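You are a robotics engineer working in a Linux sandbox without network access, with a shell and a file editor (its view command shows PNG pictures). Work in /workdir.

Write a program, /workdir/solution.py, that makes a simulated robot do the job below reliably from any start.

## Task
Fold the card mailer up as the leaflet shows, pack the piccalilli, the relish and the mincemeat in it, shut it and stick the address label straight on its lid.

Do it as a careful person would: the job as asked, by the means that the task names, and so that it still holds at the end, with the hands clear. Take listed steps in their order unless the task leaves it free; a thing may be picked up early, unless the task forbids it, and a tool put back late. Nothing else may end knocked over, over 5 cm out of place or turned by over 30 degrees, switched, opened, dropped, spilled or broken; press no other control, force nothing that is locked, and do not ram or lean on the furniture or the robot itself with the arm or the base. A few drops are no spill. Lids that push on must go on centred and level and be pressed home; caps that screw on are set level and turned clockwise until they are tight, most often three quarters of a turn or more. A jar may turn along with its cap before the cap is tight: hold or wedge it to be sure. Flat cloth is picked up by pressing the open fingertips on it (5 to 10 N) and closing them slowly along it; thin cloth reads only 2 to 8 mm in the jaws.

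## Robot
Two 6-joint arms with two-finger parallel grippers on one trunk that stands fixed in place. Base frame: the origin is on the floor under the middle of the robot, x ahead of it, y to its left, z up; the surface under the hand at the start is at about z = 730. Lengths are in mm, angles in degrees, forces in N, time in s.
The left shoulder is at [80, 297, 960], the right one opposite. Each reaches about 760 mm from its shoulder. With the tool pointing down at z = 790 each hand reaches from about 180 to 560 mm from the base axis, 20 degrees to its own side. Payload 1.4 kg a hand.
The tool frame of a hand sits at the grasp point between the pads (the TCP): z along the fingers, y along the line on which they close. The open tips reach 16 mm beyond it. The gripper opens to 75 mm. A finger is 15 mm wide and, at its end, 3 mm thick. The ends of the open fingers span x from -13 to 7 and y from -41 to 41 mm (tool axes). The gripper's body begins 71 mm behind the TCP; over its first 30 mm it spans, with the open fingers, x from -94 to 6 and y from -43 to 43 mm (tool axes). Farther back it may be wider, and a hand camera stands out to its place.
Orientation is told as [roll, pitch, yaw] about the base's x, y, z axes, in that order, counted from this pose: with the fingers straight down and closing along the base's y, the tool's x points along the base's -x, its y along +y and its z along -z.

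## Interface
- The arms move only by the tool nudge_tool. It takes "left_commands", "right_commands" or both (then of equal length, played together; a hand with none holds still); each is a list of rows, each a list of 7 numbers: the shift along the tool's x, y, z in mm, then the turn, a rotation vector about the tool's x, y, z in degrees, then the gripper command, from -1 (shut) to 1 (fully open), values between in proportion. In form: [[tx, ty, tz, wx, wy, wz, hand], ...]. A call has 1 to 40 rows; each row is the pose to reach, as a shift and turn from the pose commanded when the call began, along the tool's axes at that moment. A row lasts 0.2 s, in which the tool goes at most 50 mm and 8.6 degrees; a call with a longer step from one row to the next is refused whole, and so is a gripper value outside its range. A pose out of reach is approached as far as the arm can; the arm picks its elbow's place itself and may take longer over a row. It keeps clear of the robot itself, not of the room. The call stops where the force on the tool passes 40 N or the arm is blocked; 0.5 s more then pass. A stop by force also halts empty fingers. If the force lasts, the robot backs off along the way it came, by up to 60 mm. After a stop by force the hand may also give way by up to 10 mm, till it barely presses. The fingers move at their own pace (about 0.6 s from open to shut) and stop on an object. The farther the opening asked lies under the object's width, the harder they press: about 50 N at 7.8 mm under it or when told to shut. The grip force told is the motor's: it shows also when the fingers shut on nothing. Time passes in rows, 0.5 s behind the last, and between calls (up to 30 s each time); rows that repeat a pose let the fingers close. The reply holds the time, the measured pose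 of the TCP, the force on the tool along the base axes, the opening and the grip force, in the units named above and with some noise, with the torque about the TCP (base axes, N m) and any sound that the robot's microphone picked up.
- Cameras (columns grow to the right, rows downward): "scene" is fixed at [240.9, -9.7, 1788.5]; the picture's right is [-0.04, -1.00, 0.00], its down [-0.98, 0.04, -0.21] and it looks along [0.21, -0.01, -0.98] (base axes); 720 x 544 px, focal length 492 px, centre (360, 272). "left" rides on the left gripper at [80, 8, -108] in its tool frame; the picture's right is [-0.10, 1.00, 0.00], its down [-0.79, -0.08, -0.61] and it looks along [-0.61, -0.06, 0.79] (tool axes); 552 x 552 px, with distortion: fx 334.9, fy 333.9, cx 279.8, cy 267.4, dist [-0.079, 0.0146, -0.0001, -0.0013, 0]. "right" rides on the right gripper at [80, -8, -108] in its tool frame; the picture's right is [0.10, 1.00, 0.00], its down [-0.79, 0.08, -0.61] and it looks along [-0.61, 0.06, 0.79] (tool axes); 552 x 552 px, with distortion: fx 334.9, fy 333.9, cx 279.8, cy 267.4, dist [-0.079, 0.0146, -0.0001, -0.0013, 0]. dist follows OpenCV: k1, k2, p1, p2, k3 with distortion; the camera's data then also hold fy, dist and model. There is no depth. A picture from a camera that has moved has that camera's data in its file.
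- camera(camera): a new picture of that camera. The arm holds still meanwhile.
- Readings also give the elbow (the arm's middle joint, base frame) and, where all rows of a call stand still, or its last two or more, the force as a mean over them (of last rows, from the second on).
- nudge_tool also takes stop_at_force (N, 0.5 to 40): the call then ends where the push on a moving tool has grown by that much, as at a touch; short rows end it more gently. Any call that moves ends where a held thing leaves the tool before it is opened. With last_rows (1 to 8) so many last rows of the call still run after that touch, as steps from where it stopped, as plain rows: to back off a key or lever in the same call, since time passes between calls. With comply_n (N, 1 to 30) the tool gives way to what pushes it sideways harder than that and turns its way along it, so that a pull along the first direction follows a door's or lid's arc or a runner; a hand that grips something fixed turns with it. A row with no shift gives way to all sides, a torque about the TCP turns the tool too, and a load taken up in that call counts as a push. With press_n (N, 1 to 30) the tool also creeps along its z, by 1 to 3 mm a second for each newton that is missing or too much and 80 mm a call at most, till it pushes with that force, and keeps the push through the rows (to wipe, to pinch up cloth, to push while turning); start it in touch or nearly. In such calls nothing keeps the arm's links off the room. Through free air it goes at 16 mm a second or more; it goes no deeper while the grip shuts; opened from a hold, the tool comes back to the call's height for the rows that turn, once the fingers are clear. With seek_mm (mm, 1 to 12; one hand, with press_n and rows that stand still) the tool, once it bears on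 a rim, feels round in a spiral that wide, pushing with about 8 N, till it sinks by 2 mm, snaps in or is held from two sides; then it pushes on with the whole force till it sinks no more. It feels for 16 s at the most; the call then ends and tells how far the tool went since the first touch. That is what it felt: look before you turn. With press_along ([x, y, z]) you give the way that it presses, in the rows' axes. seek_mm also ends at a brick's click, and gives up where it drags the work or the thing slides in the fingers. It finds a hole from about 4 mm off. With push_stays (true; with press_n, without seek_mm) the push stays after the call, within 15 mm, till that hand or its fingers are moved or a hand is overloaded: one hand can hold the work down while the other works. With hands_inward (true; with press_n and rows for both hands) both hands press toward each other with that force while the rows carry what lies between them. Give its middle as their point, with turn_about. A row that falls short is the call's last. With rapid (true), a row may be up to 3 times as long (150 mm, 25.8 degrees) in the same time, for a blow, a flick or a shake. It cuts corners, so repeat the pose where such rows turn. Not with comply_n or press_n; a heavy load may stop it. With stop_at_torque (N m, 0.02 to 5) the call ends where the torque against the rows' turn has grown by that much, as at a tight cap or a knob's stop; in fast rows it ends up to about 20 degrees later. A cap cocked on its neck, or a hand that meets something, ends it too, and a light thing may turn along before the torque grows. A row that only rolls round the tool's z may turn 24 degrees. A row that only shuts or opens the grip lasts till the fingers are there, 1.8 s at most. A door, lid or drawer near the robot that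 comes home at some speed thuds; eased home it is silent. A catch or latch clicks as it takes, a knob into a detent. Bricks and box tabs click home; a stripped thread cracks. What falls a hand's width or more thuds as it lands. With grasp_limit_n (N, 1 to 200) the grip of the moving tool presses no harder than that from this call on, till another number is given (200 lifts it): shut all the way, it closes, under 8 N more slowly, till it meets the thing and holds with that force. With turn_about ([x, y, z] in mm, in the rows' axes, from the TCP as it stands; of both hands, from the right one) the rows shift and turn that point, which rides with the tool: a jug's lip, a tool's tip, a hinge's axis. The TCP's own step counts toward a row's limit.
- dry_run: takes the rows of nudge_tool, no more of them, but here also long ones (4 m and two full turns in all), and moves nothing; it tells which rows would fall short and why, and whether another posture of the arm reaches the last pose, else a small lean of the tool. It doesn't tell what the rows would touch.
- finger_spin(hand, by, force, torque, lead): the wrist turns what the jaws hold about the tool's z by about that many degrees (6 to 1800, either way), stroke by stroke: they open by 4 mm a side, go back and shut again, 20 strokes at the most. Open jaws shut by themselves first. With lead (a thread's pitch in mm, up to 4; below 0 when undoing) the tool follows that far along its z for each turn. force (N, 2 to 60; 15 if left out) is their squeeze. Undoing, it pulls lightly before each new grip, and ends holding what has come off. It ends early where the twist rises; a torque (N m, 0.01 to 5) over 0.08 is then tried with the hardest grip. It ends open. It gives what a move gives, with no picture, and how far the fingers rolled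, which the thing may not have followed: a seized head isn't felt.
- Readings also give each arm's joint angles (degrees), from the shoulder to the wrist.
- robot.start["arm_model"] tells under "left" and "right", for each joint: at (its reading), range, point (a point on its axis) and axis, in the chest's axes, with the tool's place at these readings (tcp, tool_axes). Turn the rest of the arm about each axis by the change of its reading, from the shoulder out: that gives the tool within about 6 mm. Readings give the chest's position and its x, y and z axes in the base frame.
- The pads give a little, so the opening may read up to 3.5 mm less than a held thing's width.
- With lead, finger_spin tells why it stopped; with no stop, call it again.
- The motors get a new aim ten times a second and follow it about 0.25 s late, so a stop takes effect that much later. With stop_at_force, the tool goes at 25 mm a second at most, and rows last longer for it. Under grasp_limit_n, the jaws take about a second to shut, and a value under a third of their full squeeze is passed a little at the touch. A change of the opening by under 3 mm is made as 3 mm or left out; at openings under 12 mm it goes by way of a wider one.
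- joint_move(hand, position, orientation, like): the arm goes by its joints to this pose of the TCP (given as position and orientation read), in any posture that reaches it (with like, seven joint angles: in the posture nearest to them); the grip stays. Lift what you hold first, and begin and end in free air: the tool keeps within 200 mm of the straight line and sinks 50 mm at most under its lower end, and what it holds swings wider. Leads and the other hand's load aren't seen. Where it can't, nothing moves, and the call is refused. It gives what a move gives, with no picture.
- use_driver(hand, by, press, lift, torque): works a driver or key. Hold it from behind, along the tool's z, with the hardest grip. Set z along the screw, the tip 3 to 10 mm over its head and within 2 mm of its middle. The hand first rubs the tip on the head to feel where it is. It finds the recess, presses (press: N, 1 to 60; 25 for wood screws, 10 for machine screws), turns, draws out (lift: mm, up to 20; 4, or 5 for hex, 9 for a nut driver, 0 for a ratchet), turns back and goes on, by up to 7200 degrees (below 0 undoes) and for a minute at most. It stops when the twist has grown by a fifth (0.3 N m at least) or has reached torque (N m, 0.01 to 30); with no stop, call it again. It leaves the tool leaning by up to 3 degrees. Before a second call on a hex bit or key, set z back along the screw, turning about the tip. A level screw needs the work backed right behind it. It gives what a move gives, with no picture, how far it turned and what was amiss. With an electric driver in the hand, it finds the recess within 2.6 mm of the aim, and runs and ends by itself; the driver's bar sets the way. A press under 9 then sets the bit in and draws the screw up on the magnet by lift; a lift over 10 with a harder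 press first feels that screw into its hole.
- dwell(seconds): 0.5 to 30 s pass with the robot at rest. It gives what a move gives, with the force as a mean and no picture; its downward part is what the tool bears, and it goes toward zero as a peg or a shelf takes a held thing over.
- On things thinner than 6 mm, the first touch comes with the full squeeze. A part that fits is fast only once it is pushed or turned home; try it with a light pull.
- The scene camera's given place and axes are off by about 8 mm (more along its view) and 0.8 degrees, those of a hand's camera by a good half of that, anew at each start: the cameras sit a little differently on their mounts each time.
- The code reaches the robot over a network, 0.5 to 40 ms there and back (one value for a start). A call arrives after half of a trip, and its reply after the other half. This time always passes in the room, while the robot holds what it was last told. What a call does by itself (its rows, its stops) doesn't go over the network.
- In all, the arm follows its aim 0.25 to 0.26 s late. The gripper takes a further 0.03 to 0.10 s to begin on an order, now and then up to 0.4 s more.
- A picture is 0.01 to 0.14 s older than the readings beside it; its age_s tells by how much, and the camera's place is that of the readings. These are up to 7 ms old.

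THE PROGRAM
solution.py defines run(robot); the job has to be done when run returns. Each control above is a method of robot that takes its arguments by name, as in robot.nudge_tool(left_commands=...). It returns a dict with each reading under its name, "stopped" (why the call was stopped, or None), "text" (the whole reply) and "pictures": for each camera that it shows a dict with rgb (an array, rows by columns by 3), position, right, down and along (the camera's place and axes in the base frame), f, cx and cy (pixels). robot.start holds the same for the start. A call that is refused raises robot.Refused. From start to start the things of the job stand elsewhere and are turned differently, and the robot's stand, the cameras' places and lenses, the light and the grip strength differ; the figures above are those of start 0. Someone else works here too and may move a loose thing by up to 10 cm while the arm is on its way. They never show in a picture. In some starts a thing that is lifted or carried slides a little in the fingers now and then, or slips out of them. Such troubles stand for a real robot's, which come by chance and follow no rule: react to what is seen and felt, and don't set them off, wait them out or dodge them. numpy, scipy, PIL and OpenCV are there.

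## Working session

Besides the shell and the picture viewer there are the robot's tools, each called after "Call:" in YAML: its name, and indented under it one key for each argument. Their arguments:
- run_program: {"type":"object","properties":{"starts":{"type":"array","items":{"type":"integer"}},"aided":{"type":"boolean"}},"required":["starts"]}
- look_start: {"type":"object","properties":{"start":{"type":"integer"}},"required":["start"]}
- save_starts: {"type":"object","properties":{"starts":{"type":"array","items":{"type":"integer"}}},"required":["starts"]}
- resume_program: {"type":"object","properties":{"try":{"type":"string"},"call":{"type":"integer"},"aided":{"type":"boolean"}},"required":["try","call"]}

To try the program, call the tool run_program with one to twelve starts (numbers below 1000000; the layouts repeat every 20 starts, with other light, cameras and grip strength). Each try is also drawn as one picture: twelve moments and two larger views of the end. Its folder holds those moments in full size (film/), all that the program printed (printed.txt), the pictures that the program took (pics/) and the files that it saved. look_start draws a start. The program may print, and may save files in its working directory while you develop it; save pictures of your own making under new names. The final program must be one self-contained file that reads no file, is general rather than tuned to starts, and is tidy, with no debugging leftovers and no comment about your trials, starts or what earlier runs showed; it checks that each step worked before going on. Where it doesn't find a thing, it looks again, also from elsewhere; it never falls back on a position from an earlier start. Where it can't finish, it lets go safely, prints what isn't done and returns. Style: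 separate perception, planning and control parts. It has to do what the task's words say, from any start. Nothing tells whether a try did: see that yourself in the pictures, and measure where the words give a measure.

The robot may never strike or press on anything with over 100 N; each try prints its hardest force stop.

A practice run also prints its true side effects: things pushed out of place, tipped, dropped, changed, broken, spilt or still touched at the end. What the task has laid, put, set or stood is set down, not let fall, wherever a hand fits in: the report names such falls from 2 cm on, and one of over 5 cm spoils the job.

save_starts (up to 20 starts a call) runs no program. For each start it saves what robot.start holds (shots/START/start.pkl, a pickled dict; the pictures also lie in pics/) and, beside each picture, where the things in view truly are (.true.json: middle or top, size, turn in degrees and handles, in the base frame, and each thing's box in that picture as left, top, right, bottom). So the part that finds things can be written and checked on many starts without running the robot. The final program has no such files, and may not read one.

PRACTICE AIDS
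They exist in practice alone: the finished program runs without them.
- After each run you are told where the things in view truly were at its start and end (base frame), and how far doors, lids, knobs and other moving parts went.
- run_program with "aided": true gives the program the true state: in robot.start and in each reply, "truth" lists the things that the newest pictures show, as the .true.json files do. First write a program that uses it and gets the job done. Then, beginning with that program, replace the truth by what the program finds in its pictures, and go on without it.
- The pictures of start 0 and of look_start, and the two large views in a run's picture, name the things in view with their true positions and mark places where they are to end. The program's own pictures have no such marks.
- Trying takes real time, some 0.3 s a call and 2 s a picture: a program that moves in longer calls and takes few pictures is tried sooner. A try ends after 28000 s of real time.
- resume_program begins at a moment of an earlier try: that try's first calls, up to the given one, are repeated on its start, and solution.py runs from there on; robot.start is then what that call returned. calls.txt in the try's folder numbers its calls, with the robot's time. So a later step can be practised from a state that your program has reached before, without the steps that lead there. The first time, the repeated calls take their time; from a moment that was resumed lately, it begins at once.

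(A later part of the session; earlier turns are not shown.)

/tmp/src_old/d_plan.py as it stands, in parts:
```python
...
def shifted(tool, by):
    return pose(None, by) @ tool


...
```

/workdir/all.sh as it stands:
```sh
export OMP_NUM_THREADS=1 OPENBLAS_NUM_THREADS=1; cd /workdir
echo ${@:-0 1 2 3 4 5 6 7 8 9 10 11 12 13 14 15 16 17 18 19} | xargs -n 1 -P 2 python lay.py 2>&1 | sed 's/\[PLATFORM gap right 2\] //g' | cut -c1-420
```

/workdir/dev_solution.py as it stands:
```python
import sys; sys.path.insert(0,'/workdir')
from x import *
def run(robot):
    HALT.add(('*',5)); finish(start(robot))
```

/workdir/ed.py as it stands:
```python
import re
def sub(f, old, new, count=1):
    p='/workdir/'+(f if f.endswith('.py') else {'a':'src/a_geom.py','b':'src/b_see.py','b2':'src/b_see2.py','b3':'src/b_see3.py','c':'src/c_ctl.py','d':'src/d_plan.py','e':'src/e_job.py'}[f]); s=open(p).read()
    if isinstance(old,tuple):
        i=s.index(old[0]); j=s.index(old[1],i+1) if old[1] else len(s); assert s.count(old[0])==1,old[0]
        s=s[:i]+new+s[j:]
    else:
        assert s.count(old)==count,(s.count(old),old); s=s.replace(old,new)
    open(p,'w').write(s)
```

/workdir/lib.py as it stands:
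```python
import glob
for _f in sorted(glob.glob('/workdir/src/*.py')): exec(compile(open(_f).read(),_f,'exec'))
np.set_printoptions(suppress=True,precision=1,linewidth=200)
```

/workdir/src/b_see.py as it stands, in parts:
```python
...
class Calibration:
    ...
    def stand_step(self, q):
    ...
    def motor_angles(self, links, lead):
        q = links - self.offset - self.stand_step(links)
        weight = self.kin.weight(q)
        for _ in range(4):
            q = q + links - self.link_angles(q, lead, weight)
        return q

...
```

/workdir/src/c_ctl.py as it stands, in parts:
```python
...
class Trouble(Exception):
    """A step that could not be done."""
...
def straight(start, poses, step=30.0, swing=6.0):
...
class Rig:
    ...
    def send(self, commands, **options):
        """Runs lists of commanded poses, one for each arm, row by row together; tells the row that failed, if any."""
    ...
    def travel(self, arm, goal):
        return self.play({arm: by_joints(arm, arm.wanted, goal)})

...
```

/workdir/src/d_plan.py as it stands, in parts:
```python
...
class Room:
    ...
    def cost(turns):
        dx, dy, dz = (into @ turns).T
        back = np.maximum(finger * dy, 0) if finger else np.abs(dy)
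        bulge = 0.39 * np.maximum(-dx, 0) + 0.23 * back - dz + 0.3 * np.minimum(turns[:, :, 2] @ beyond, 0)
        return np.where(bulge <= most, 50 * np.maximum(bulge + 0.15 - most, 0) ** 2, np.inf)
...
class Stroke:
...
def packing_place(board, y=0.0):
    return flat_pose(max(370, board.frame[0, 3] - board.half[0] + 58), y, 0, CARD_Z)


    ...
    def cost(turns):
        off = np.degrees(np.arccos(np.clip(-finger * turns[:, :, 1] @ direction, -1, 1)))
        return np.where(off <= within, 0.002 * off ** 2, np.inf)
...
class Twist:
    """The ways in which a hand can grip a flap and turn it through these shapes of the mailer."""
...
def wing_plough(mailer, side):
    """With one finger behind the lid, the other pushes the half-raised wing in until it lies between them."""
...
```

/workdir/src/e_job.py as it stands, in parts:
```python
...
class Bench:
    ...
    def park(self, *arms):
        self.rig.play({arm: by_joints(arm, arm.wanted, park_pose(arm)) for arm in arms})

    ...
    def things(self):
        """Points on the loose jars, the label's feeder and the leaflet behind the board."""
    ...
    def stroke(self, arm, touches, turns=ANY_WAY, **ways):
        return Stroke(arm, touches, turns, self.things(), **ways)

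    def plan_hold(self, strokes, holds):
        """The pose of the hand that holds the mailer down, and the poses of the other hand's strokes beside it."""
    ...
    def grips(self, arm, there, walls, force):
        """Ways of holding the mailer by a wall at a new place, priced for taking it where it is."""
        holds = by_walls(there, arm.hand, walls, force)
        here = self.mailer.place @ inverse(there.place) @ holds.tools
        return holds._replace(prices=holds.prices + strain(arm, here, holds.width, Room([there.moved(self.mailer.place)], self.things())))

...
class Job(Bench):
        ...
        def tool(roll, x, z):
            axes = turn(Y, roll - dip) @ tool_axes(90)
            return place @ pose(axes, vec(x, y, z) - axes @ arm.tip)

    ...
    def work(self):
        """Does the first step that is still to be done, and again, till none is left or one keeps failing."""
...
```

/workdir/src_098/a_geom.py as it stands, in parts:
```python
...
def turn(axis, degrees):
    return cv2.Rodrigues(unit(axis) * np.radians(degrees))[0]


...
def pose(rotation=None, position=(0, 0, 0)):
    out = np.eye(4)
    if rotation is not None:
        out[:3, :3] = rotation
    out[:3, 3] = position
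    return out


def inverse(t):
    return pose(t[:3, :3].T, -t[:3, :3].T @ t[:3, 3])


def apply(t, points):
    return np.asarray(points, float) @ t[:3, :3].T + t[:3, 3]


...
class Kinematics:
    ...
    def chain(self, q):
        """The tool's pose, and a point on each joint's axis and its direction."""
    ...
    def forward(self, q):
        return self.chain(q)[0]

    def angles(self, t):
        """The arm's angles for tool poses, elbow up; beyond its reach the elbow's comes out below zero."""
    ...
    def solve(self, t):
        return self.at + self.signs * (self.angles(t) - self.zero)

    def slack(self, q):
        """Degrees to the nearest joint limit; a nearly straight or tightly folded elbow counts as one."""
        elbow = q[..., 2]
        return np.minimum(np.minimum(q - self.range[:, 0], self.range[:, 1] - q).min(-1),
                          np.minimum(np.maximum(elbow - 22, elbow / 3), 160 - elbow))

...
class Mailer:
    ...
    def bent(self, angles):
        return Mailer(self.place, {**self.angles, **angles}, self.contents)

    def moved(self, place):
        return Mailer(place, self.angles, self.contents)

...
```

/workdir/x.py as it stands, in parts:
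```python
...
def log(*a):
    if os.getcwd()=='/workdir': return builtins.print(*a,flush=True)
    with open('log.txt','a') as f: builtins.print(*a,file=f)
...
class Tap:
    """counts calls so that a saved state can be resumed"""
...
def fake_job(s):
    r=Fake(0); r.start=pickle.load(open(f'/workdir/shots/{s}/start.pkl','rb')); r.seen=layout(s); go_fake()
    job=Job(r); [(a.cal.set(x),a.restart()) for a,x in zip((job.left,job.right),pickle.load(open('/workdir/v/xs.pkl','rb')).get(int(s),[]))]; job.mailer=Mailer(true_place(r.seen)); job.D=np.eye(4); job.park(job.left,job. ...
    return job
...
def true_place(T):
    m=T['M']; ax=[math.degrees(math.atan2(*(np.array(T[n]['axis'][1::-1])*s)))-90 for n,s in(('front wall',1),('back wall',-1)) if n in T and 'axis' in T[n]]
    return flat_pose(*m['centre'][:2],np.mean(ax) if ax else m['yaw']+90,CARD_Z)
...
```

```bash
cd /workdir && cat > solution.py <<'E'
import sys; sys.path.insert(0,'/workdir')
from x import *
def run(robot):
    job=Job(Tap(robot)); rig=job.rig
    job.park(job.left,job.right); true=true_place(job.rig.robot.seen)
    for a in (job.left,job.right):
      log(a.hand,a.kin.range.tolist())
      rig.travel(a,a.kin.forward(vec(0,25,60,70,90,0)))
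      for q4 in range(78,106,3):
        t=a.kin.forward(vec(0,25,60,q4,90,0))
        rig.send({a:straight(a.told,[t])+[t]*3})
        log(q4,a.q.round(1))
        if a.unsure: break
E
```

```text
(no output)
```

Call:
run_program:
  starts: [315]
  aided: true

```text
start 315: the program ran to its end; ended at 23 s after 13 calls; force stops 0; side effects: none; picture: runs/101_start315/film.png
truly, at the start (base frame, mm): card mailer middle [401.0, 22.0, 740.0], turned -91.0 degrees; piccalilli middle [306.0, 264.0, 758.0], turned 97.0 degrees; card mailer inside top [405.0, 22.0, 742.0], turned -91.0 degrees; relish middle [340.0, 346.0, 758.0], turned 78.0 degrees; mincemeat middle [582.0, 310.0, 758.0], turned -76.0 degrees; address label middle [513.0, -314.0, 814.0], turned -91.0 degrees; label feeder middle [565.0, -315.0, 776.0], turned -91.0 degrees; card mailer right inner wall middle [399.0, -154.0, 740.0], turned to -0.0 degrees (shut 90.0, open 0.0); card mailer right wall top middle [399.0, -125.0, 740.0], turned to -0.0 degrees (shut 90.0, open 0.0); card mailer right front ear middle [323.0, -86.0, 740.0], turned to -0.0 degrees (shut 90.0, open 0.0); card mailer right outer wall middle [400.0, -95.0, 740.0], turned to 0.0 degrees (shut 90.0, open 0.0); card mailer right back ear middle [476.0, -88.0, 740.0], turned to 0.0 degrees (shut 90.0, open 0.0); card mailer left inner wall middle [404.0, 199.0, 740.0], turned to -0.0 degrees (shut 90.0, open 0.0)
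truly, at the end (base frame, mm): card mailer middle [401.0, 22.0, 740.0], turned -91.0 degrees; piccalilli middle [306.0, 264.0, 758.0], turned 97.0 degrees; card mailer inside top [405.0, 22.0, 742.0], turned -91.0 degrees; relish middle [340.0, 346.0, 758.0], turned 78.0 degrees; mincemeat middle [582.0, 310.0, 758.0], turned -76.0 degrees; address label middle [513.0, -314.0, 814.0], turned -91.0 degrees; label feeder middle [565.0, -315.0, 776.0], turned -91.0 degrees; card mailer left inner wall middle [404.0, 199.0, 740.0], turned to -0.0 degrees (shut 90.0, open 0.0); card mailer left wall top middle [403.0, 170.0, 740.0], turned to -0.0 degrees (shut 90.0, open 0.0); card mailer right inner wall middle [399.0, -154.0, 740.0], turned to -0.0 degrees (shut 90.0, open 0.0); card mailer left outer wall middle [403.0, 140.0, 740.0], turned to 0.0 degrees (shut 90.0, open 0.0); card mailer right wall top middle [399.0, -125.0, 740.0], turned to -0.0 degrees (shut 90.0, open 0.0); card mailer left back ear middle [479.0, 131.0, 740.0], turned to 0.0 degrees (shut 90.0, open 0.0); card mailer left front ear middle [326.0, 133.0, 740.0], turned to -0.0 degrees (shut 90.0, open 0.0); card mailer right outer wall middle [400.0, -95.0, 740.0], turned to 0.0 degrees (shut 90.0, open 0.0); card mailer right back ear middle [476.0, -88.0, 740.0], turned to 0.0 degrees (shut 90.0, open 0.0)
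truly, parts that move: card mailer right inner wall turns from 90 (shut) to 0 (open) degrees: -0 at the start, -0 to -0 on the way, -0 at the end; card mailer right wall top turns from 90 (shut) to 0 (open) degrees: -0 at the start, -0 to -0 on the way, -0 at the end; card mailer right front ear turns from 90 (shut) to 0 (open) degrees: -0 at the start, -0 to -0 on the way, -0 at the end; card mailer right outer wall turns from 90 (shut) to 0 (open) degrees: 0 at the start, 0 to 0 on the way, 0 at the end; card mailer right back ear turns from 90 (shut) to 0 (open) degrees: 0 at the start, 0 to 0 on the way, 0 at the end; card mailer left inner wall turns from 90 (shut) to 0 (open) degrees: -0 at the start, -0 to -0 on the way, -0 at the end; card mailer left wall top turns from 90 (shut) to 0 (open) degrees: -0 at the start, -0 to -0 on the way, -0 at the end; card mailer left front ear turns from 90 (shut) to 0 (open) degrees: -0 at the start, -0 to -0 on the way, -0 at the end
```

```bash
cd /workdir && cat runs/101_start315/log.txt
```

```text
left [[-148.0, 173.0], [-88.0, 118.0], [2.0, 175.0], [-88.0, 88.0], [2.0, 178.0], [-118.0, 118.0]]
78 [-0.  24.4 60.5 76.9 89.8  0.8]
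81 [-0.2 24.4 60.4 80.2 89.7  0.7]
84 [-0.1 24.4 60.5 83.4 89.8  0.7]
87 [-0.1 24.5 60.4 86.4 89.8  0.5]
   call 7 nudge_tool left hand out of reach, approached as far as the arm can: row 1 (row 1: joint 4 at its end (1 is at the shoulder); short by 6.0 mm and 2.0 degrees)
90 [-0.2 24.5 60.5 87.2 89.8  0.5]
right [[-148.0, 173.0], [-88.0, 118.0], [2.0, 175.0], [-88.0, 88.0], [2.0, 178.0], [-118.0, 118.0]]
78 [ 0.3 26.4 59.  77.2 89.6 -0.1]
81 [ 0.1 26.4 59.  80.2 89.5 -0.1]
84 [ 0.1 26.5 59.1 83.1 89.5 -0. ]
87 [ 0.1 26.4 59.3 86.2 89.5 -0. ]
   call 13 nudge_tool right hand out of reach, approached as far as the arm can: row 1 (row 1: joint 4 at its end (1 is at the shoulder); short by 6.0 mm and 2.0 degrees)
90 [ 0.  26.  60.3 86.8 89.4 -0.1]
```

```bash
cd /workdir && cat > t.py <<'E'
from ed import sub
sub('b','''        """Degrees to the nearest limit, of the links or of the motors."""
        return np.minimum(self.kin.slack(links), self.kin.slack(links - self.offset - self.stand_step(links)))''','''        """Degrees to the nearest limit of a motor, roughly."""
        return self.kin.slack(links - self.offset - self.stand_step(links))''')
sub('c','''    def command(self, tool, push):
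        links = self.kin.solve(tool)
        if self.kin.slack(self.cal.motor_angles(links, 0)) < 0:
            raise Trouble(f"the {self.hand} hand cannot reach {np.round(tool[:3, 3])}")
''','''    def within_reach(self, tool):
        """The links' angles for a pose, tilted a little about the fingertip where the wrist cannot bend so far."""
        links = self.kin.solve(tool)
        axis, tip = self.kin.chain(links)[2][3] * np.sign(links[3]), pose(None, apply(tool, self.tip))
        for tilt in range(11):
            links = self.kin.solve(tip @ pose(turn(axis, -tilt), 0 * Z) @ inverse(tip) @ tool)
            if self.kin.slack(self.cal.motor_angles(links, 0)) > 1:
                return links
        raise Trouble(f"the {self.hand} hand cannot reach {np.round(tool[:3, 3])}")

    def command(self, tool, push):
        links = self.within_reach(tool)
''')
E
python t.py; grep -n "def wing_plough" -A22 src/d_plan.py; grep -n "^class Twist" -A45 src/d_plan.py;  grep -n "def packing_place" -B22 -A12 src/d_plan.py; grep -n "def pose" -A8 src/a_geom.py; time timeout 560 sh all.sh 15 14 18 16
```

```text
665:def wing_plough(mailer, side):
666-    """With one finger behind the lid, the other pushes the half-raised wing in until it lies between them."""
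667-    s, normal = SIDES[side], mailer.direction("lid", Z)
668-    inward = mailer.direction("lid", -s * Y)
669-    steps = ((118, 0, 58), (92, 2, 66), (76, 3, 102), (58, 2, 136), (40, 1, 148))
670-    touches = [Touch(mailer.point("lid", 162, s * y, 7), 0 * Z, mailer.bent({side + " lid wing": angle}), force * inward, 36.0)
671-               for y, force, angle in steps]
672-    return touches, gripping(normal, inward, -s * np.arange(0, 51, 5))
673-
674-
675-def by_rim(mailer, side, force):
676-    """Ways of pressing on the outer edge of a side wall's top, clear of the lid."""
677-    turns = gripping(mailer.direction("base", X), -Z, range(-20, 21, 10), range(-40, 41, 10))
678-    tools = np.concatenate([touching(turns, Touch(mailer.point("base", x, SIDES[side] * 91.5, 53), 0 * Z, None))
679-                            for x in (-25, 0, 20)])
680-    return Holds(tools, 0.004 * lean_of(tools[:, :3, :3]) ** 2 + 100 * tools[:, 2, 0] ** 2, force, 0.0)
681-
682-
683-CURLING = ((0, 66, 10, 232), (22, 84, 22, 236), (35, 99, 30, 240), (45, 109, 36, 242), (54, 114, 36, 240), (65, 111, 36, 237))
684-SHUTTING = ((72, 103, 28, 170), (78, 99, 17, 170), (84, 95, 4, 170), (90, 90, -14, 176))
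685-
686-
687-def shutting_stroke(mailer, y, finger):
648:class Twist:
649-    """The ways in which a hand can grip a flap and turn it through these shapes of the mailer."""
650-
651-    def __init__(self, arm, name, mailer, shapes, things):
652-        self.arm, self.touches = arm, [Touch(None, None, shape, width=3.0) for shape in shapes]
653-        grasps = np.array([pose(np.c_[np.cross(up, heading(way)), up, heading(way)], vec(*spot, -THICK / 2) - 16 * heading(way))
654-                           for spot, ways in TWIST_SPOTS[name] for way in ways for up in (Z, -Z)])
655-        self.paths = np.array([shape.frames[name] @ grasps for shape in shapes])
656-        self.cost = strain(arm, drawn_back(self.paths[0], 45), 48.0, Room([mailer], things))
657-        for shape, tools in zip(shapes, self.paths):
658-            self.cost += strain(arm, tools, 3.0, Room([shape], things, (name,)))
659-
660-    def best(self, other):
661-        cost = self.cost + sum(nearness(arms_margin(self.arm, tools, 12.0, other)) for tools in self.paths)
662-        return list(self.paths[:, cost.argmin()]), cost.min()
663-
664-
665-def wing_plough(mailer, side):
666-    """With one finger behind the lid, the other pushes the half-raised wing in until it lies between them."""
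667-    s, normal = SIDES[side], mailer.direction("lid", Z)
668-    inward = mailer.direction("lid", -s * Y)
669-    steps = ((118, 0, 58), (92, 2, 66), (76, 3, 102), (58, 2, 136), (40, 1, 148))
670-    touches = [Touch(mailer.point("lid", 162, s * y, 7), 0 * Z, mailer.bent({side + " lid wing": angle}), force * inward, 36.0)
671-               for y, force, angle in steps]
672-    return touches, gripping(normal, inward, -s * np.arange(0, 51, 5))
673-
674-
675-def by_rim(mailer, side, force):
676-    """Ways of pressing on the outer edge of a side wall's top, clear of the lid."""
677-    turns = gripping(mailer.direction("base", X), -Z, range(-20, 21, 10), range(-40, 41, 10))
678-    tools = np.concatenate([touching(turns, Touch(mailer.point("base", x, SIDES[side] * 91.5, 53), 0 * Z, None))
679-                            for x in (-25, 0, 20)])
680-    return Holds(tools, 0.004 * lean_of(tools[:, :3, :3]) ** 2 + 100 * tools[:, 2, 0] ** 2, force, 0.0)
681-
682-
683-CURLING = ((0, 66, 10, 232), (22, 84, 22, 236), (35, 99, 30, 240), (45, 109, 36, 242), (54, 114, 36, 240), (65, 111, 36, 237))
684-SHUTTING = ((72, 103, 28, 170), (78, 99, 17, 170), (84, 95, 4, 170), (90, 90, -14, 176))
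685-
686-
687-def shutting_stroke(mailer, y, finger):
688-    """With the tuck flap's crease between the fingers, one finger brings the lid over and curls the flap in behind the
689-    front wall; then the hand rolls, and the other finger pushes the lid down. A step gives the angles of the lid and
690-    the flap, the hand's lean, and where the finger bears."""
691-    def step(name, finger, lid, tuck, lean, x):
692-        liking = pad_toward(finger * (-1 if name == "lid" else 1), mailer.direction("base", turn(-Y, lean) @ X), 5)
693-        return face_touch(mailer.bent({"lid": lid, "tuck flap": tuck}), name, (x, y), 6, width=36.0, finger=finger, liking=liking)
335-    x, z = (60, 10) if mailer.angles["back wall"] < 25 else (0, 25) if mailer.angles["lid"] > 80 else (30, 55)
336-    y = 0 if is_locked(mailer, arm.hand) else 35 * arm.side
337-    return viewpoint(mailer.point("base", x, y, z), 360, -68 * arm.side, 46)
338-
339-
340-def view_from_above(arm, aim, distance, room, headings):
341-    """A handy pose from which to look at a point, from farther off if need be."""
342-    ways = [(farther, toward, slope) for farther in (0, 70, 150) for toward in headings for slope in (35, 45, 55, 65)]
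343-    tools = np.array([viewpoint(aim, distance + farther, toward, slope) for farther, toward, slope in ways])
344-    cost = strain(arm, tools, 75.0, room, care=20) + np.array(ways) @ (0.1, 0, -0.2) + 5 * tools[:, 0, 0]
345-    return tools[cost.argmin()] if np.isfinite(cost.min()) else arm.wanted
346-
347-
348-def work_place(board, mailer):
349-    """Where the blank should lie for the next fold: as near to what suits the arms as the board allows."""
350-    x, half = board.frame[0, 3], board.half[0]
351-    front = 130 if mailer.angles["front wall"] < 60 else 58
352-    back = 222 if mailer.angles["back wall"] < 25 else 164
353-    x = np.clip(355, x - half + front, x + half - back)
354-    return flat_pose(x, -5 - 1.6 * max(x - 390, 0), 0, CARD_Z)
355-
356-
357:def packing_place(board, y=0.0):
358-    return flat_pose(max(370, board.frame[0, 3] - board.half[0] + 58), y, 0, CARD_Z)
359-
360-
361-def clear_of_jars(place, jars, side):
362-    """This place of the mailer, moved away from the jars that would hinder a hand at one side of it."""
363-    spots = [apply(inverse(place), jar[:3, 3]) for jar in jars]
364-    nearest = min([side * y for x, y, _ in spots if abs(x + 20) < 130 and side * y > 0], default=999)
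365-    return shifted(place, -side * np.clip(320 - nearest, 0, 120) * Y)
366-
367-
368-NEAREST_X = 327.0
369-SHUTTING_PLACE = flat_pose(385, 45, 0, CARD_Z)
43:def pose(rotation=None, position=(0, 0, 0)):
44-    out = np.eye(4)
45-    if rotation is not None:
46-        out[:3, :3] = rotation
47-    out[:3, 3] = position
48-    return out
49-
50-
51-def inverse(t):
L 15 mpa:0 rfe:rl:36 ffw:16 db:0 fbw:79 lbw:2 fre:40 fle:36 rbw:21 frw:32 llb:13 flw:23 pp:3 pr:2 pm:2 flw:5 frw:14 ftf:19 sl:26 slo:[NOTE label [-3.  3.  0.  0.  0.  0.]] sim 976 calls 424 cpu 36
L 14 mpa:0 rfe:rl:35 ffw:20 db:0 fbw:49 lbw:2 fre:36 fle:39 rbw:17 frw:32 llb:13 flw:19 pp:3 pr:3 0 pr:3 pm:12 2 pm:2 flw:15 frw:8 ftf:5 sl:25 slo:[PLATFORM gap right -1] [NOTE label [-3.  3.  0.  0.  0.  0.]] sim 1042 calls 451 cpu 37
L 18 mpa:0 mra:0 rfe:rl:39 ffw:19 db:0 fbw:55 lbw:2 fre:38 fle:39 rbw:21 frw:32 llb:13 flw:26 pp:3 pr:3 pm:3 flw:[not fold the left wing:there is no room for both hands at the mailer.] flw:[not fold the left wing:there is no room for both hands at the mailer.] flw:[not fold the left wing:there is no room for both hands at the mailer.] flw:[not fold the left wing:there is no room for both hands at the mailer.] flw:[no
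L 16 mra:1 pb:0 rfe:[PLATFORM gap right 1] rl:40 ffw:18 db:0 fbw:50 lbw:2 fre:40 fle:32 rbw:13 frw:39 llb:13 flw:19 pp:8 pr:3 pm:2 flw:16 frw:8 ftf:5 sl:25 slo:[NOTE label [-3.  3.  0.  0.  0.  0.]] sim 1012 calls 429 cpu 36
real	1m14.226s
user	2m21.233s
sys	0m0.540s
```

```bash
cd /workdir && cat > t.py <<'E'
import x
from x import *
x.log=lambda *a:None
L=int(sys.argv[1]); job=fake_job(L); HALT.add('fold the left wing')
try: job.work()
except Halt: pass
print(packing_place(job.board)[:2,3], job.mailer.angles['lid'], job.left.cal.offset.round(1))
name='left lid wing'; arm=job.left
out=[]
lib.trace_plan=lambda arm,cost,*p: out.append(cost)
for lid in (-36,-28,-20):
 for dx in (-25,0):
  row=[]
  for y in (-80,-50,-20,10,40,70):
    there=job.mailer.bent({'lid':lid}).moved(shifted(packing_place(job.board,y),dx*X))
    shapes = [there.bent({name: angle}) for angle in np.linspace(16, 114, 6)]
    try:
        tw=Twist(arm, name, there, shapes, job.things())
        sl=np.min([arm.cal.slack(arm.kin.solve(p)) for p in tw.paths],0).max()
        strokes = [job.stroke(arm, *wing_plough(there, 'left'), upright=0, turning=6),tw]
        job.plan_hold(strokes, job.grips(job.right, there, ["front", "side"], 14)); row.append(f'{y}:{out[-1]:.0f}({sl:.0f})')
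    except Trouble as e: row.append(f'{y}:X{tw.cost.min():.0f}({sl:.0f})')
  print(lid,dx,*row)
E
export OMP_NUM_THREADS=1; python t.py 18 > v/o1 & python t.py 14 >v/o2; wait; cat v/o1 v/o2; grep -n "TWIST_SPOTS =" -A4 src/d_plan.py
```

```text
[370.   0.] -28 [ 0.5 -0.3  0.  -3.2  1.7 -4.7]
-36 -25 -80:23(20) -50:16(22) -20:X0(24) 10:X0(25) 40:X0(25) 70:X1(24)
-36 0 -80:30(19) -50:30(22) -20:X0(23) 10:X0(25) 40:X1(25) 70:X1(20)
-28 -25 -80:12(27) -50:9(28) -20:7(27) 10:16(30) 40:X0(32) 70:X0(26)
-28 0 -80:15(26) -50:10(27) -20:X0(27) 10:X0(29) 40:X0(28) 70:X1(26)
-20 -25 -80:3(29) -50:6(29) -20:4(35) 10:6(34) 40:8(34) 70:X0(30)
-20 0 -80:3(30) -50:5(31) -20:6(34) 10:12(35) 40:X0(34) 70:X0(34)
[370.   0.] -28 [ 2.6 -0.3  0.2 -4.1 -0.2  2. ]
-36 -25 -80:26(17) -50:18(25) -20:19(23) 10:X0(28) 40:X0(28) 70:X0(25)
-36 0 -80:85(16) -50:24(24) -20:X0(22) 10:X0(26) 40:X0(28) 70:X0(21)
-28 -25 -80:14(26) -50:9(27) -20:8(30) 10:12(29) 40:X0(32) 70:X0(28)
-28 0 -80:19(27) -50:11(26) -20:15(30) 10:X0(28) 40:X0(28) 70:X0(28)
-20 -25 -80:4(27) -50:6(30) -20:5(33) 10:6(35) 40:7(34) 70:X0(31)
-20 0 -80:5(28) -50:5(33) -20:6(32) 10:7(37) 40:X0(37) 70:X0(35)
644:TWIST_SPOTS = {"left lid wing": [((166, 106), range(-165, -104, 10))], "right lid wing": [((166, -106), range(105, 166, 10))],
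645-               "tuck flap": [((229, y), range(120, 241, 10)) for y in (-35, 0, 35)]}
646-
647-
648-class Twist:
```

```bash
cd /workdir && cat > t.py <<'E'
from ed import sub
sub('d','np.where(slack < 4, np.inf, 0.05 * np.maximum(20 - slack, 0) ** 2)','np.where(slack < 1.5, np.inf, 0.05 * np.maximum(20 - slack, 0) ** 2 + 15 * np.maximum(4 - slack, 0))')
sub('e','packing_place(self.board, -20)','packing_place(self.board, -42)')
E
python t.py; time timeout 570 sh all.sh | sed 's/\[NOTE label[^]]*\]\]//; s/sim .*//'; cp dev_solution.py solution.py
```

```text
L 0 rfe:rl:34 ffw:16 db:0 fbw:50 lbw:2 fre:38 [^^^^^^^^^^^^^
AttributeError:'Fake' object has no attribute 'Refused'] [uld not fold the right ears:'Fake' object has no attribute 'Refused'.] [Could not draw back:'Fake' object has no attribute 'Refused'.] [^^^^^^^^^^^^^
AttributeError:'Fake' object has no attribute 'Refused'] [uld not fold the right ears:'Fake' object has no attribute 'Refused'.] [Could not draw back:'Fake' object has no attribute 'Refused'.] [^^^^^^^^^^^^^
AttributeError:'Fake' object has no attribute 'Refused'] [uld not fold the right ears:'Fake' object has no attribute 'Refused'.] [Could not draw back:'Fake' object has no attribute 'Refused'.] [^^^^^^^^^^^^^
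AttributeError:'Fake' object has no attribute 'Refused'] [uld not fold the right ears:'Fake' object has no attribute 'Refused'.] [Could not draw back:'Fake' object has no attribute 'Refused'.] [^^^^^^^^^^^^^
AttributeError:'Fake' object has no attribute 'Refused'] [uld not fold the right ears:'Fake' object has no attribute 'Refused'.] [Could not draw back:'Fake' object has no attribute 'Refused'.] [^^^^^^^^^^^^^
AttributeError:'Fake' object has no attribute 'Refused'] [uld not fold the right ears:'Fake' object has no attribute 'Refused'.] [Could not draw back:'Fake' object has no attribute 'Refused'.] [^^^^^^^^^^^^^
AttributeError:'Fake' object has no attribute 'Refused'] [uld not fold the right ears:'Fake' object has no attribute 'Refused'.] [Could not draw back:'Fake' object has no attribute 'Refused'.] [^^^^^^^^^^^^^
AttributeError:'Fake' object has no attribute 'Refused'] [uld not fold the right ears:'Fake' object has no attribute 'Refused'.] [Could not draw back:'Fake' object has no attribute 'Refused'.] [^^^^^^^^^^^^^
AttributeError:'Fake' object has no attribute 'Refused'] [uld not fold the right ears:'Fake' object has no attribute 'Refused'.] [Could not draw back:'Fake' object has no attribute 'Refused'.] [^^^^^^^^^^^^^
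AttributeError:'Fake' object has no attribute 'Refused'] [uld not fold the right ears:'Fake' object has no attribute 'Refused'.] [Could not draw back:'Fake' object has no attribute 'Refused'.] [^^^^^^^^^^^^^
AttributeError:'Fake' object has no attribute 'Refused'] [uld not fold the right ears:'Fake' object has no attribute 'Refused'.] [Could not draw back:'Fake' object has no attribute 'Refused'.] [^^^^^^^^^^^^^
AttributeError:'Fake' object has no attribute 'Refused'] [uld not fold the right ears:'Fake' object has no attribute 'Refused'.] [Could not draw back:'Fake' object has no attribute 'Refused'.] 
L 1 mpa:1 mra:1 pb:0 rfe:rl:36 ffw:20 db:0 fbw:52 lbw:2 fre:36 fle:40 rbw:21 frw:31 llb:13 flw:24 pp:3 pr:2 pm:2 flw:6 frw:10 ftf:10 sl:25 slo: 
L 2 mra:0 rfe:rl:34 ffw:16 db:0 fbw:50 lbw:2 fre:32 fle:34 rbw:18 frw:31 llb:13 flw:22 pp:3 pr:3 pm:4 1 pm:2 flw:8 frw:9 ftf:8 sl:25 slo: 
L 3 mpa:0 rfe:rl:34 ffw:16 fbw:48 lbw:2 fre:37 fle:36 rbw:18 frw:30 llb:13 flw:22 [ARMS left -12 222] [ARMS left -12 223] [ARMS left -12 224] pp:3 pr:3 pm:6 1 pm:2 flw:7 frw:10 ftf:13 sl:25 slo: 
L 4 mpa:0 mra:0 pb:0 rfe:rl:28 ffw:20 db:0 fbw:51 lbw:2 fre:37 fle:35 rbw:21 frw:33 llb:13 flw:24 pp:3 pr:3 pm:2 flw:9 frw:9 ftf:7 sl:25 slo: 
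L 5 pb:0 rfe:rl:34 ffw:17 db:0 fbw:49 lbw:2 fre:37 fle:38 rbw:19 frw:37 llb:13 flw:19 pp:6 pr:2 pm:2 flw:6 frw:9 ftf:7 sl:25 slo: 
L 6 rfe:rl:36 ffw:16 db:0 fbw:49 lbw:2 fre:39 fle:35 [ARMS left -15 141] [ARMS left -15 142] rbw:16 frw:31 llb:13 flw:20 [ARMS left -13 224] [ARMS left -13 225] [ARMS left -13 226] pp:3 pr:3 pm:21 flw:9 frw:8 ftf:6 sl:25 slo: 
L 7 rfe:rl:33 ffw:16 db:0 fbw:49 lbw:2 fre:36 fle:36 rbw:17 frw:33 llb:13 flw:19 pp:3 pr:3 pm:2 flw:9 frw:9 ftf:6 sl:25 slo: 
L 8 rfe:rl:36 ffw:17 db:0 fbw:57 lbw:2 fre:39 fle:36 rbw:21 frw:30 llb:13 flw:19 pp:5 pr:2 pm:2 0 pm:2 flw:5 frw:12 ftf:19 sl:26 slo: 
L 9 mra:0 rfe:rl:29 ffw:17 db:0 fbw:50 lbw:2 fre:40 fle:36 rbw:19 frw:31 llb:13 flw:19 [ARMS left -11 235] [ARMS left -11 236] [ARMS left -11 237] pp:5 pr:2 pm:2 flw:6 frw:9 ftf:9 sl:26 slo: 
L 10 mpa:0 mra:24 rfe:rl:37 ffw:18 db:0 fbw:51 lbw:2 fre:37 fle:33 rbw:20 frw:33 llb:13 flw:21 pp:3 pr:27 pm:21 flw:9 frw:9 ftf:10 sl:25 slo: 
L 11 rfe:rl:37 ffw:16 db:0 fbw:57 lbw:2 fre:36 fle:35 rbw:21 frw:32 llb:13 flw:26 pp:3 pr:2 pm:21 flw:6 frw:12 ftf:18 sl:25 slo: 
L 12 mpa:0 mra:0 rfe:rl:40 ffw:16 db:0 fbw:55 lbw:2 fre:33 fle:43 [^^^^^^^^^^^^^
AttributeError:'Fake' object has no attribute 'Refused'] [ould not fold the left ears:'Fake' object has no attribute 'Refused'.] [Could not draw back:'Fake' object has no attribute 'Refused'.] [^^^^^^^^^^^^^
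AttributeError:'Fake' object has no attribute 'Refused'] [ould not fold the left ears:'Fake' object has no attribute 'Refused'.] [Could not draw back:'Fake' object has no attribute 'Refused'.] [^^^^^^^^^^^^^
AttributeError:'Fake' object has no attribute 'Refused'] [ould not fold the left ears:'Fake' object has no attribute 'Refused'.] [Could not draw back:'Fake' object has no attribute 'Refused'.] [^^^^^^^^^^^^^
AttributeError:'Fake' object has no attribute 'Refused'] [ould not fold the left ears:'Fake' object has no attribute 'Refused'.] [Could not draw back:'Fake' object has no attribute 'Refused'.] [^^^^^^^^^^^^^
AttributeError:'Fake' object has no attribute 'Refused'] [ould not fold the left ears:'Fake' object has no attribute 'Refused'.] [Could not draw back:'Fake' object has no attribute 'Refused'.] [^^^^^^^^^^^^^
AttributeError:'Fake' object has no attribute 'Refused'] [ould not fold the left ears:'Fake' object has no attribute 'Refused'.] [Could not draw back:'Fake' object has no attribute 'Refused'.] [^^^^^^^^^^^^^
AttributeError:'Fake' object has no attribute 'Refused'] [ould not fold the left ears:'Fake' object has no attribute 'Refused'.] [Could not draw back:'Fake' object has no attribute 'Refused'.] [^^^^^^^^^^^^^
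AttributeError:'Fake' object has no attribute 'Refused'] [ould not fold the left ears:'Fake' object has no attribute 'Refused'.] [Could not draw back:'Fake' object has no attribute 'Refused'.] [^^^^^^^^^^^^^
AttributeError:'Fake' object has no attribute 'Refused'] [ould not fold the left ears:'Fake' object has no attribute 'Refused'.] [Could not draw back:'Fake' object has no attribute 'Refused'.] [^^^^^^^^^^^^^
AttributeError:'Fake' object has no attribute 'Refused'] [ould not fold the left ears:'Fake' object has no attribute 'Refused'.] [Could not draw back:'Fake' object has no attribute 'Refused'.] [^^^^^^^^^^^^^
AttributeError:'Fake' object has no attribute 'Refused'] [ould not fold the left ears:'Fake' object has no attribute 'Refused'.] [Could not draw back:'Fake' object has no attribute 'Refused'.] [^^^^^^^^^^^^^
AttributeError:'Fake' object has no attribute 'Refused'] [ould not fold the left ears:'Fake' object has no attribute 'Refused'.] [Could not draw back:'Fake' object has no attribute 'Refused'.] 
L 13 rfe:rl:38 ffw:19 db:0 fbw:50 lbw:2 fre:36 fle:37 rbw:19 frw:33 llb:13 flw:20 pp:7 pr:2 pm:2 flw:4 frw:9 ftf:9 sl:27 slo: 
L 14 mpa:0 rfe:rl:35 ffw:20 db:0 fbw:49 lbw:2 fre:36 fle:39 rbw:17 frw:32 llb:13 flw:19 pp:3 pr:3 0 pr:3 pm:12 2 pm:2 flw:10 frw:8 ftf:5 sl:25 slo:[PLATFORM gap right -1]  
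L 15 mpa:0 rfe:rl:36 ffw:16 db:0 fbw:61 lbw:2 fre:40 fle:36 rbw:21 frw:32 llb:13 flw:23 pp:3 pr:2 pm:2 flw:5 frw:14 ftf:19 sl:26 slo: 
L 16 mra:1 pb:0 rfe:[PLATFORM gap right 1] rl:40 ffw:18 db:0 fbw:50 lbw:2 fre:40 fle:32 rbw:13 frw:39 llb:13 flw:19 pp:8 pr:3 pm:2 flw:9 frw:8 ftf:5 sl:25 slo: 
L 17 mra:0 rfe:rl:36 ffw:16 db:0 fbw:50 lbw:2 fre:39 fle:32 rbw:16 frw:34 llb:13 flw:19 pp:3 pr:3 pm:32 5 pm:2 flw:10 frw:8 ftf:4 sl:24 slo: 
L 18 mpa:0 mra:0 rfe:rl:39 ffw:19 db:0 fbw:55 lbw:2 fre:38 fle:39 rbw:21 frw:32 llb:13 flw:26 pp:3 pr:3 pm:3 flw:10 frw:11 ftf:20 sl:27 slo: 
L 19 mpa:0 mra:24 mma:3 rfe:rl:35 ffw:19 [ARMS left -14 62] [ARMS left -15 76] db:0 fbw:50 lbw:2 fre:31 fle:42 rbw:19 frw:32 llb:13 flw:20 [ARMS left -13 256] [ARMS left -13 257] [ARMS left -13 258] pp:3 pr:26 pm:2 flw:5 frw:9 ftf:9 sl:25 slo:[PLATFORM gap right 3]  
real	6m2.583s
user	11m25.411s
sys	0m2.001s
```

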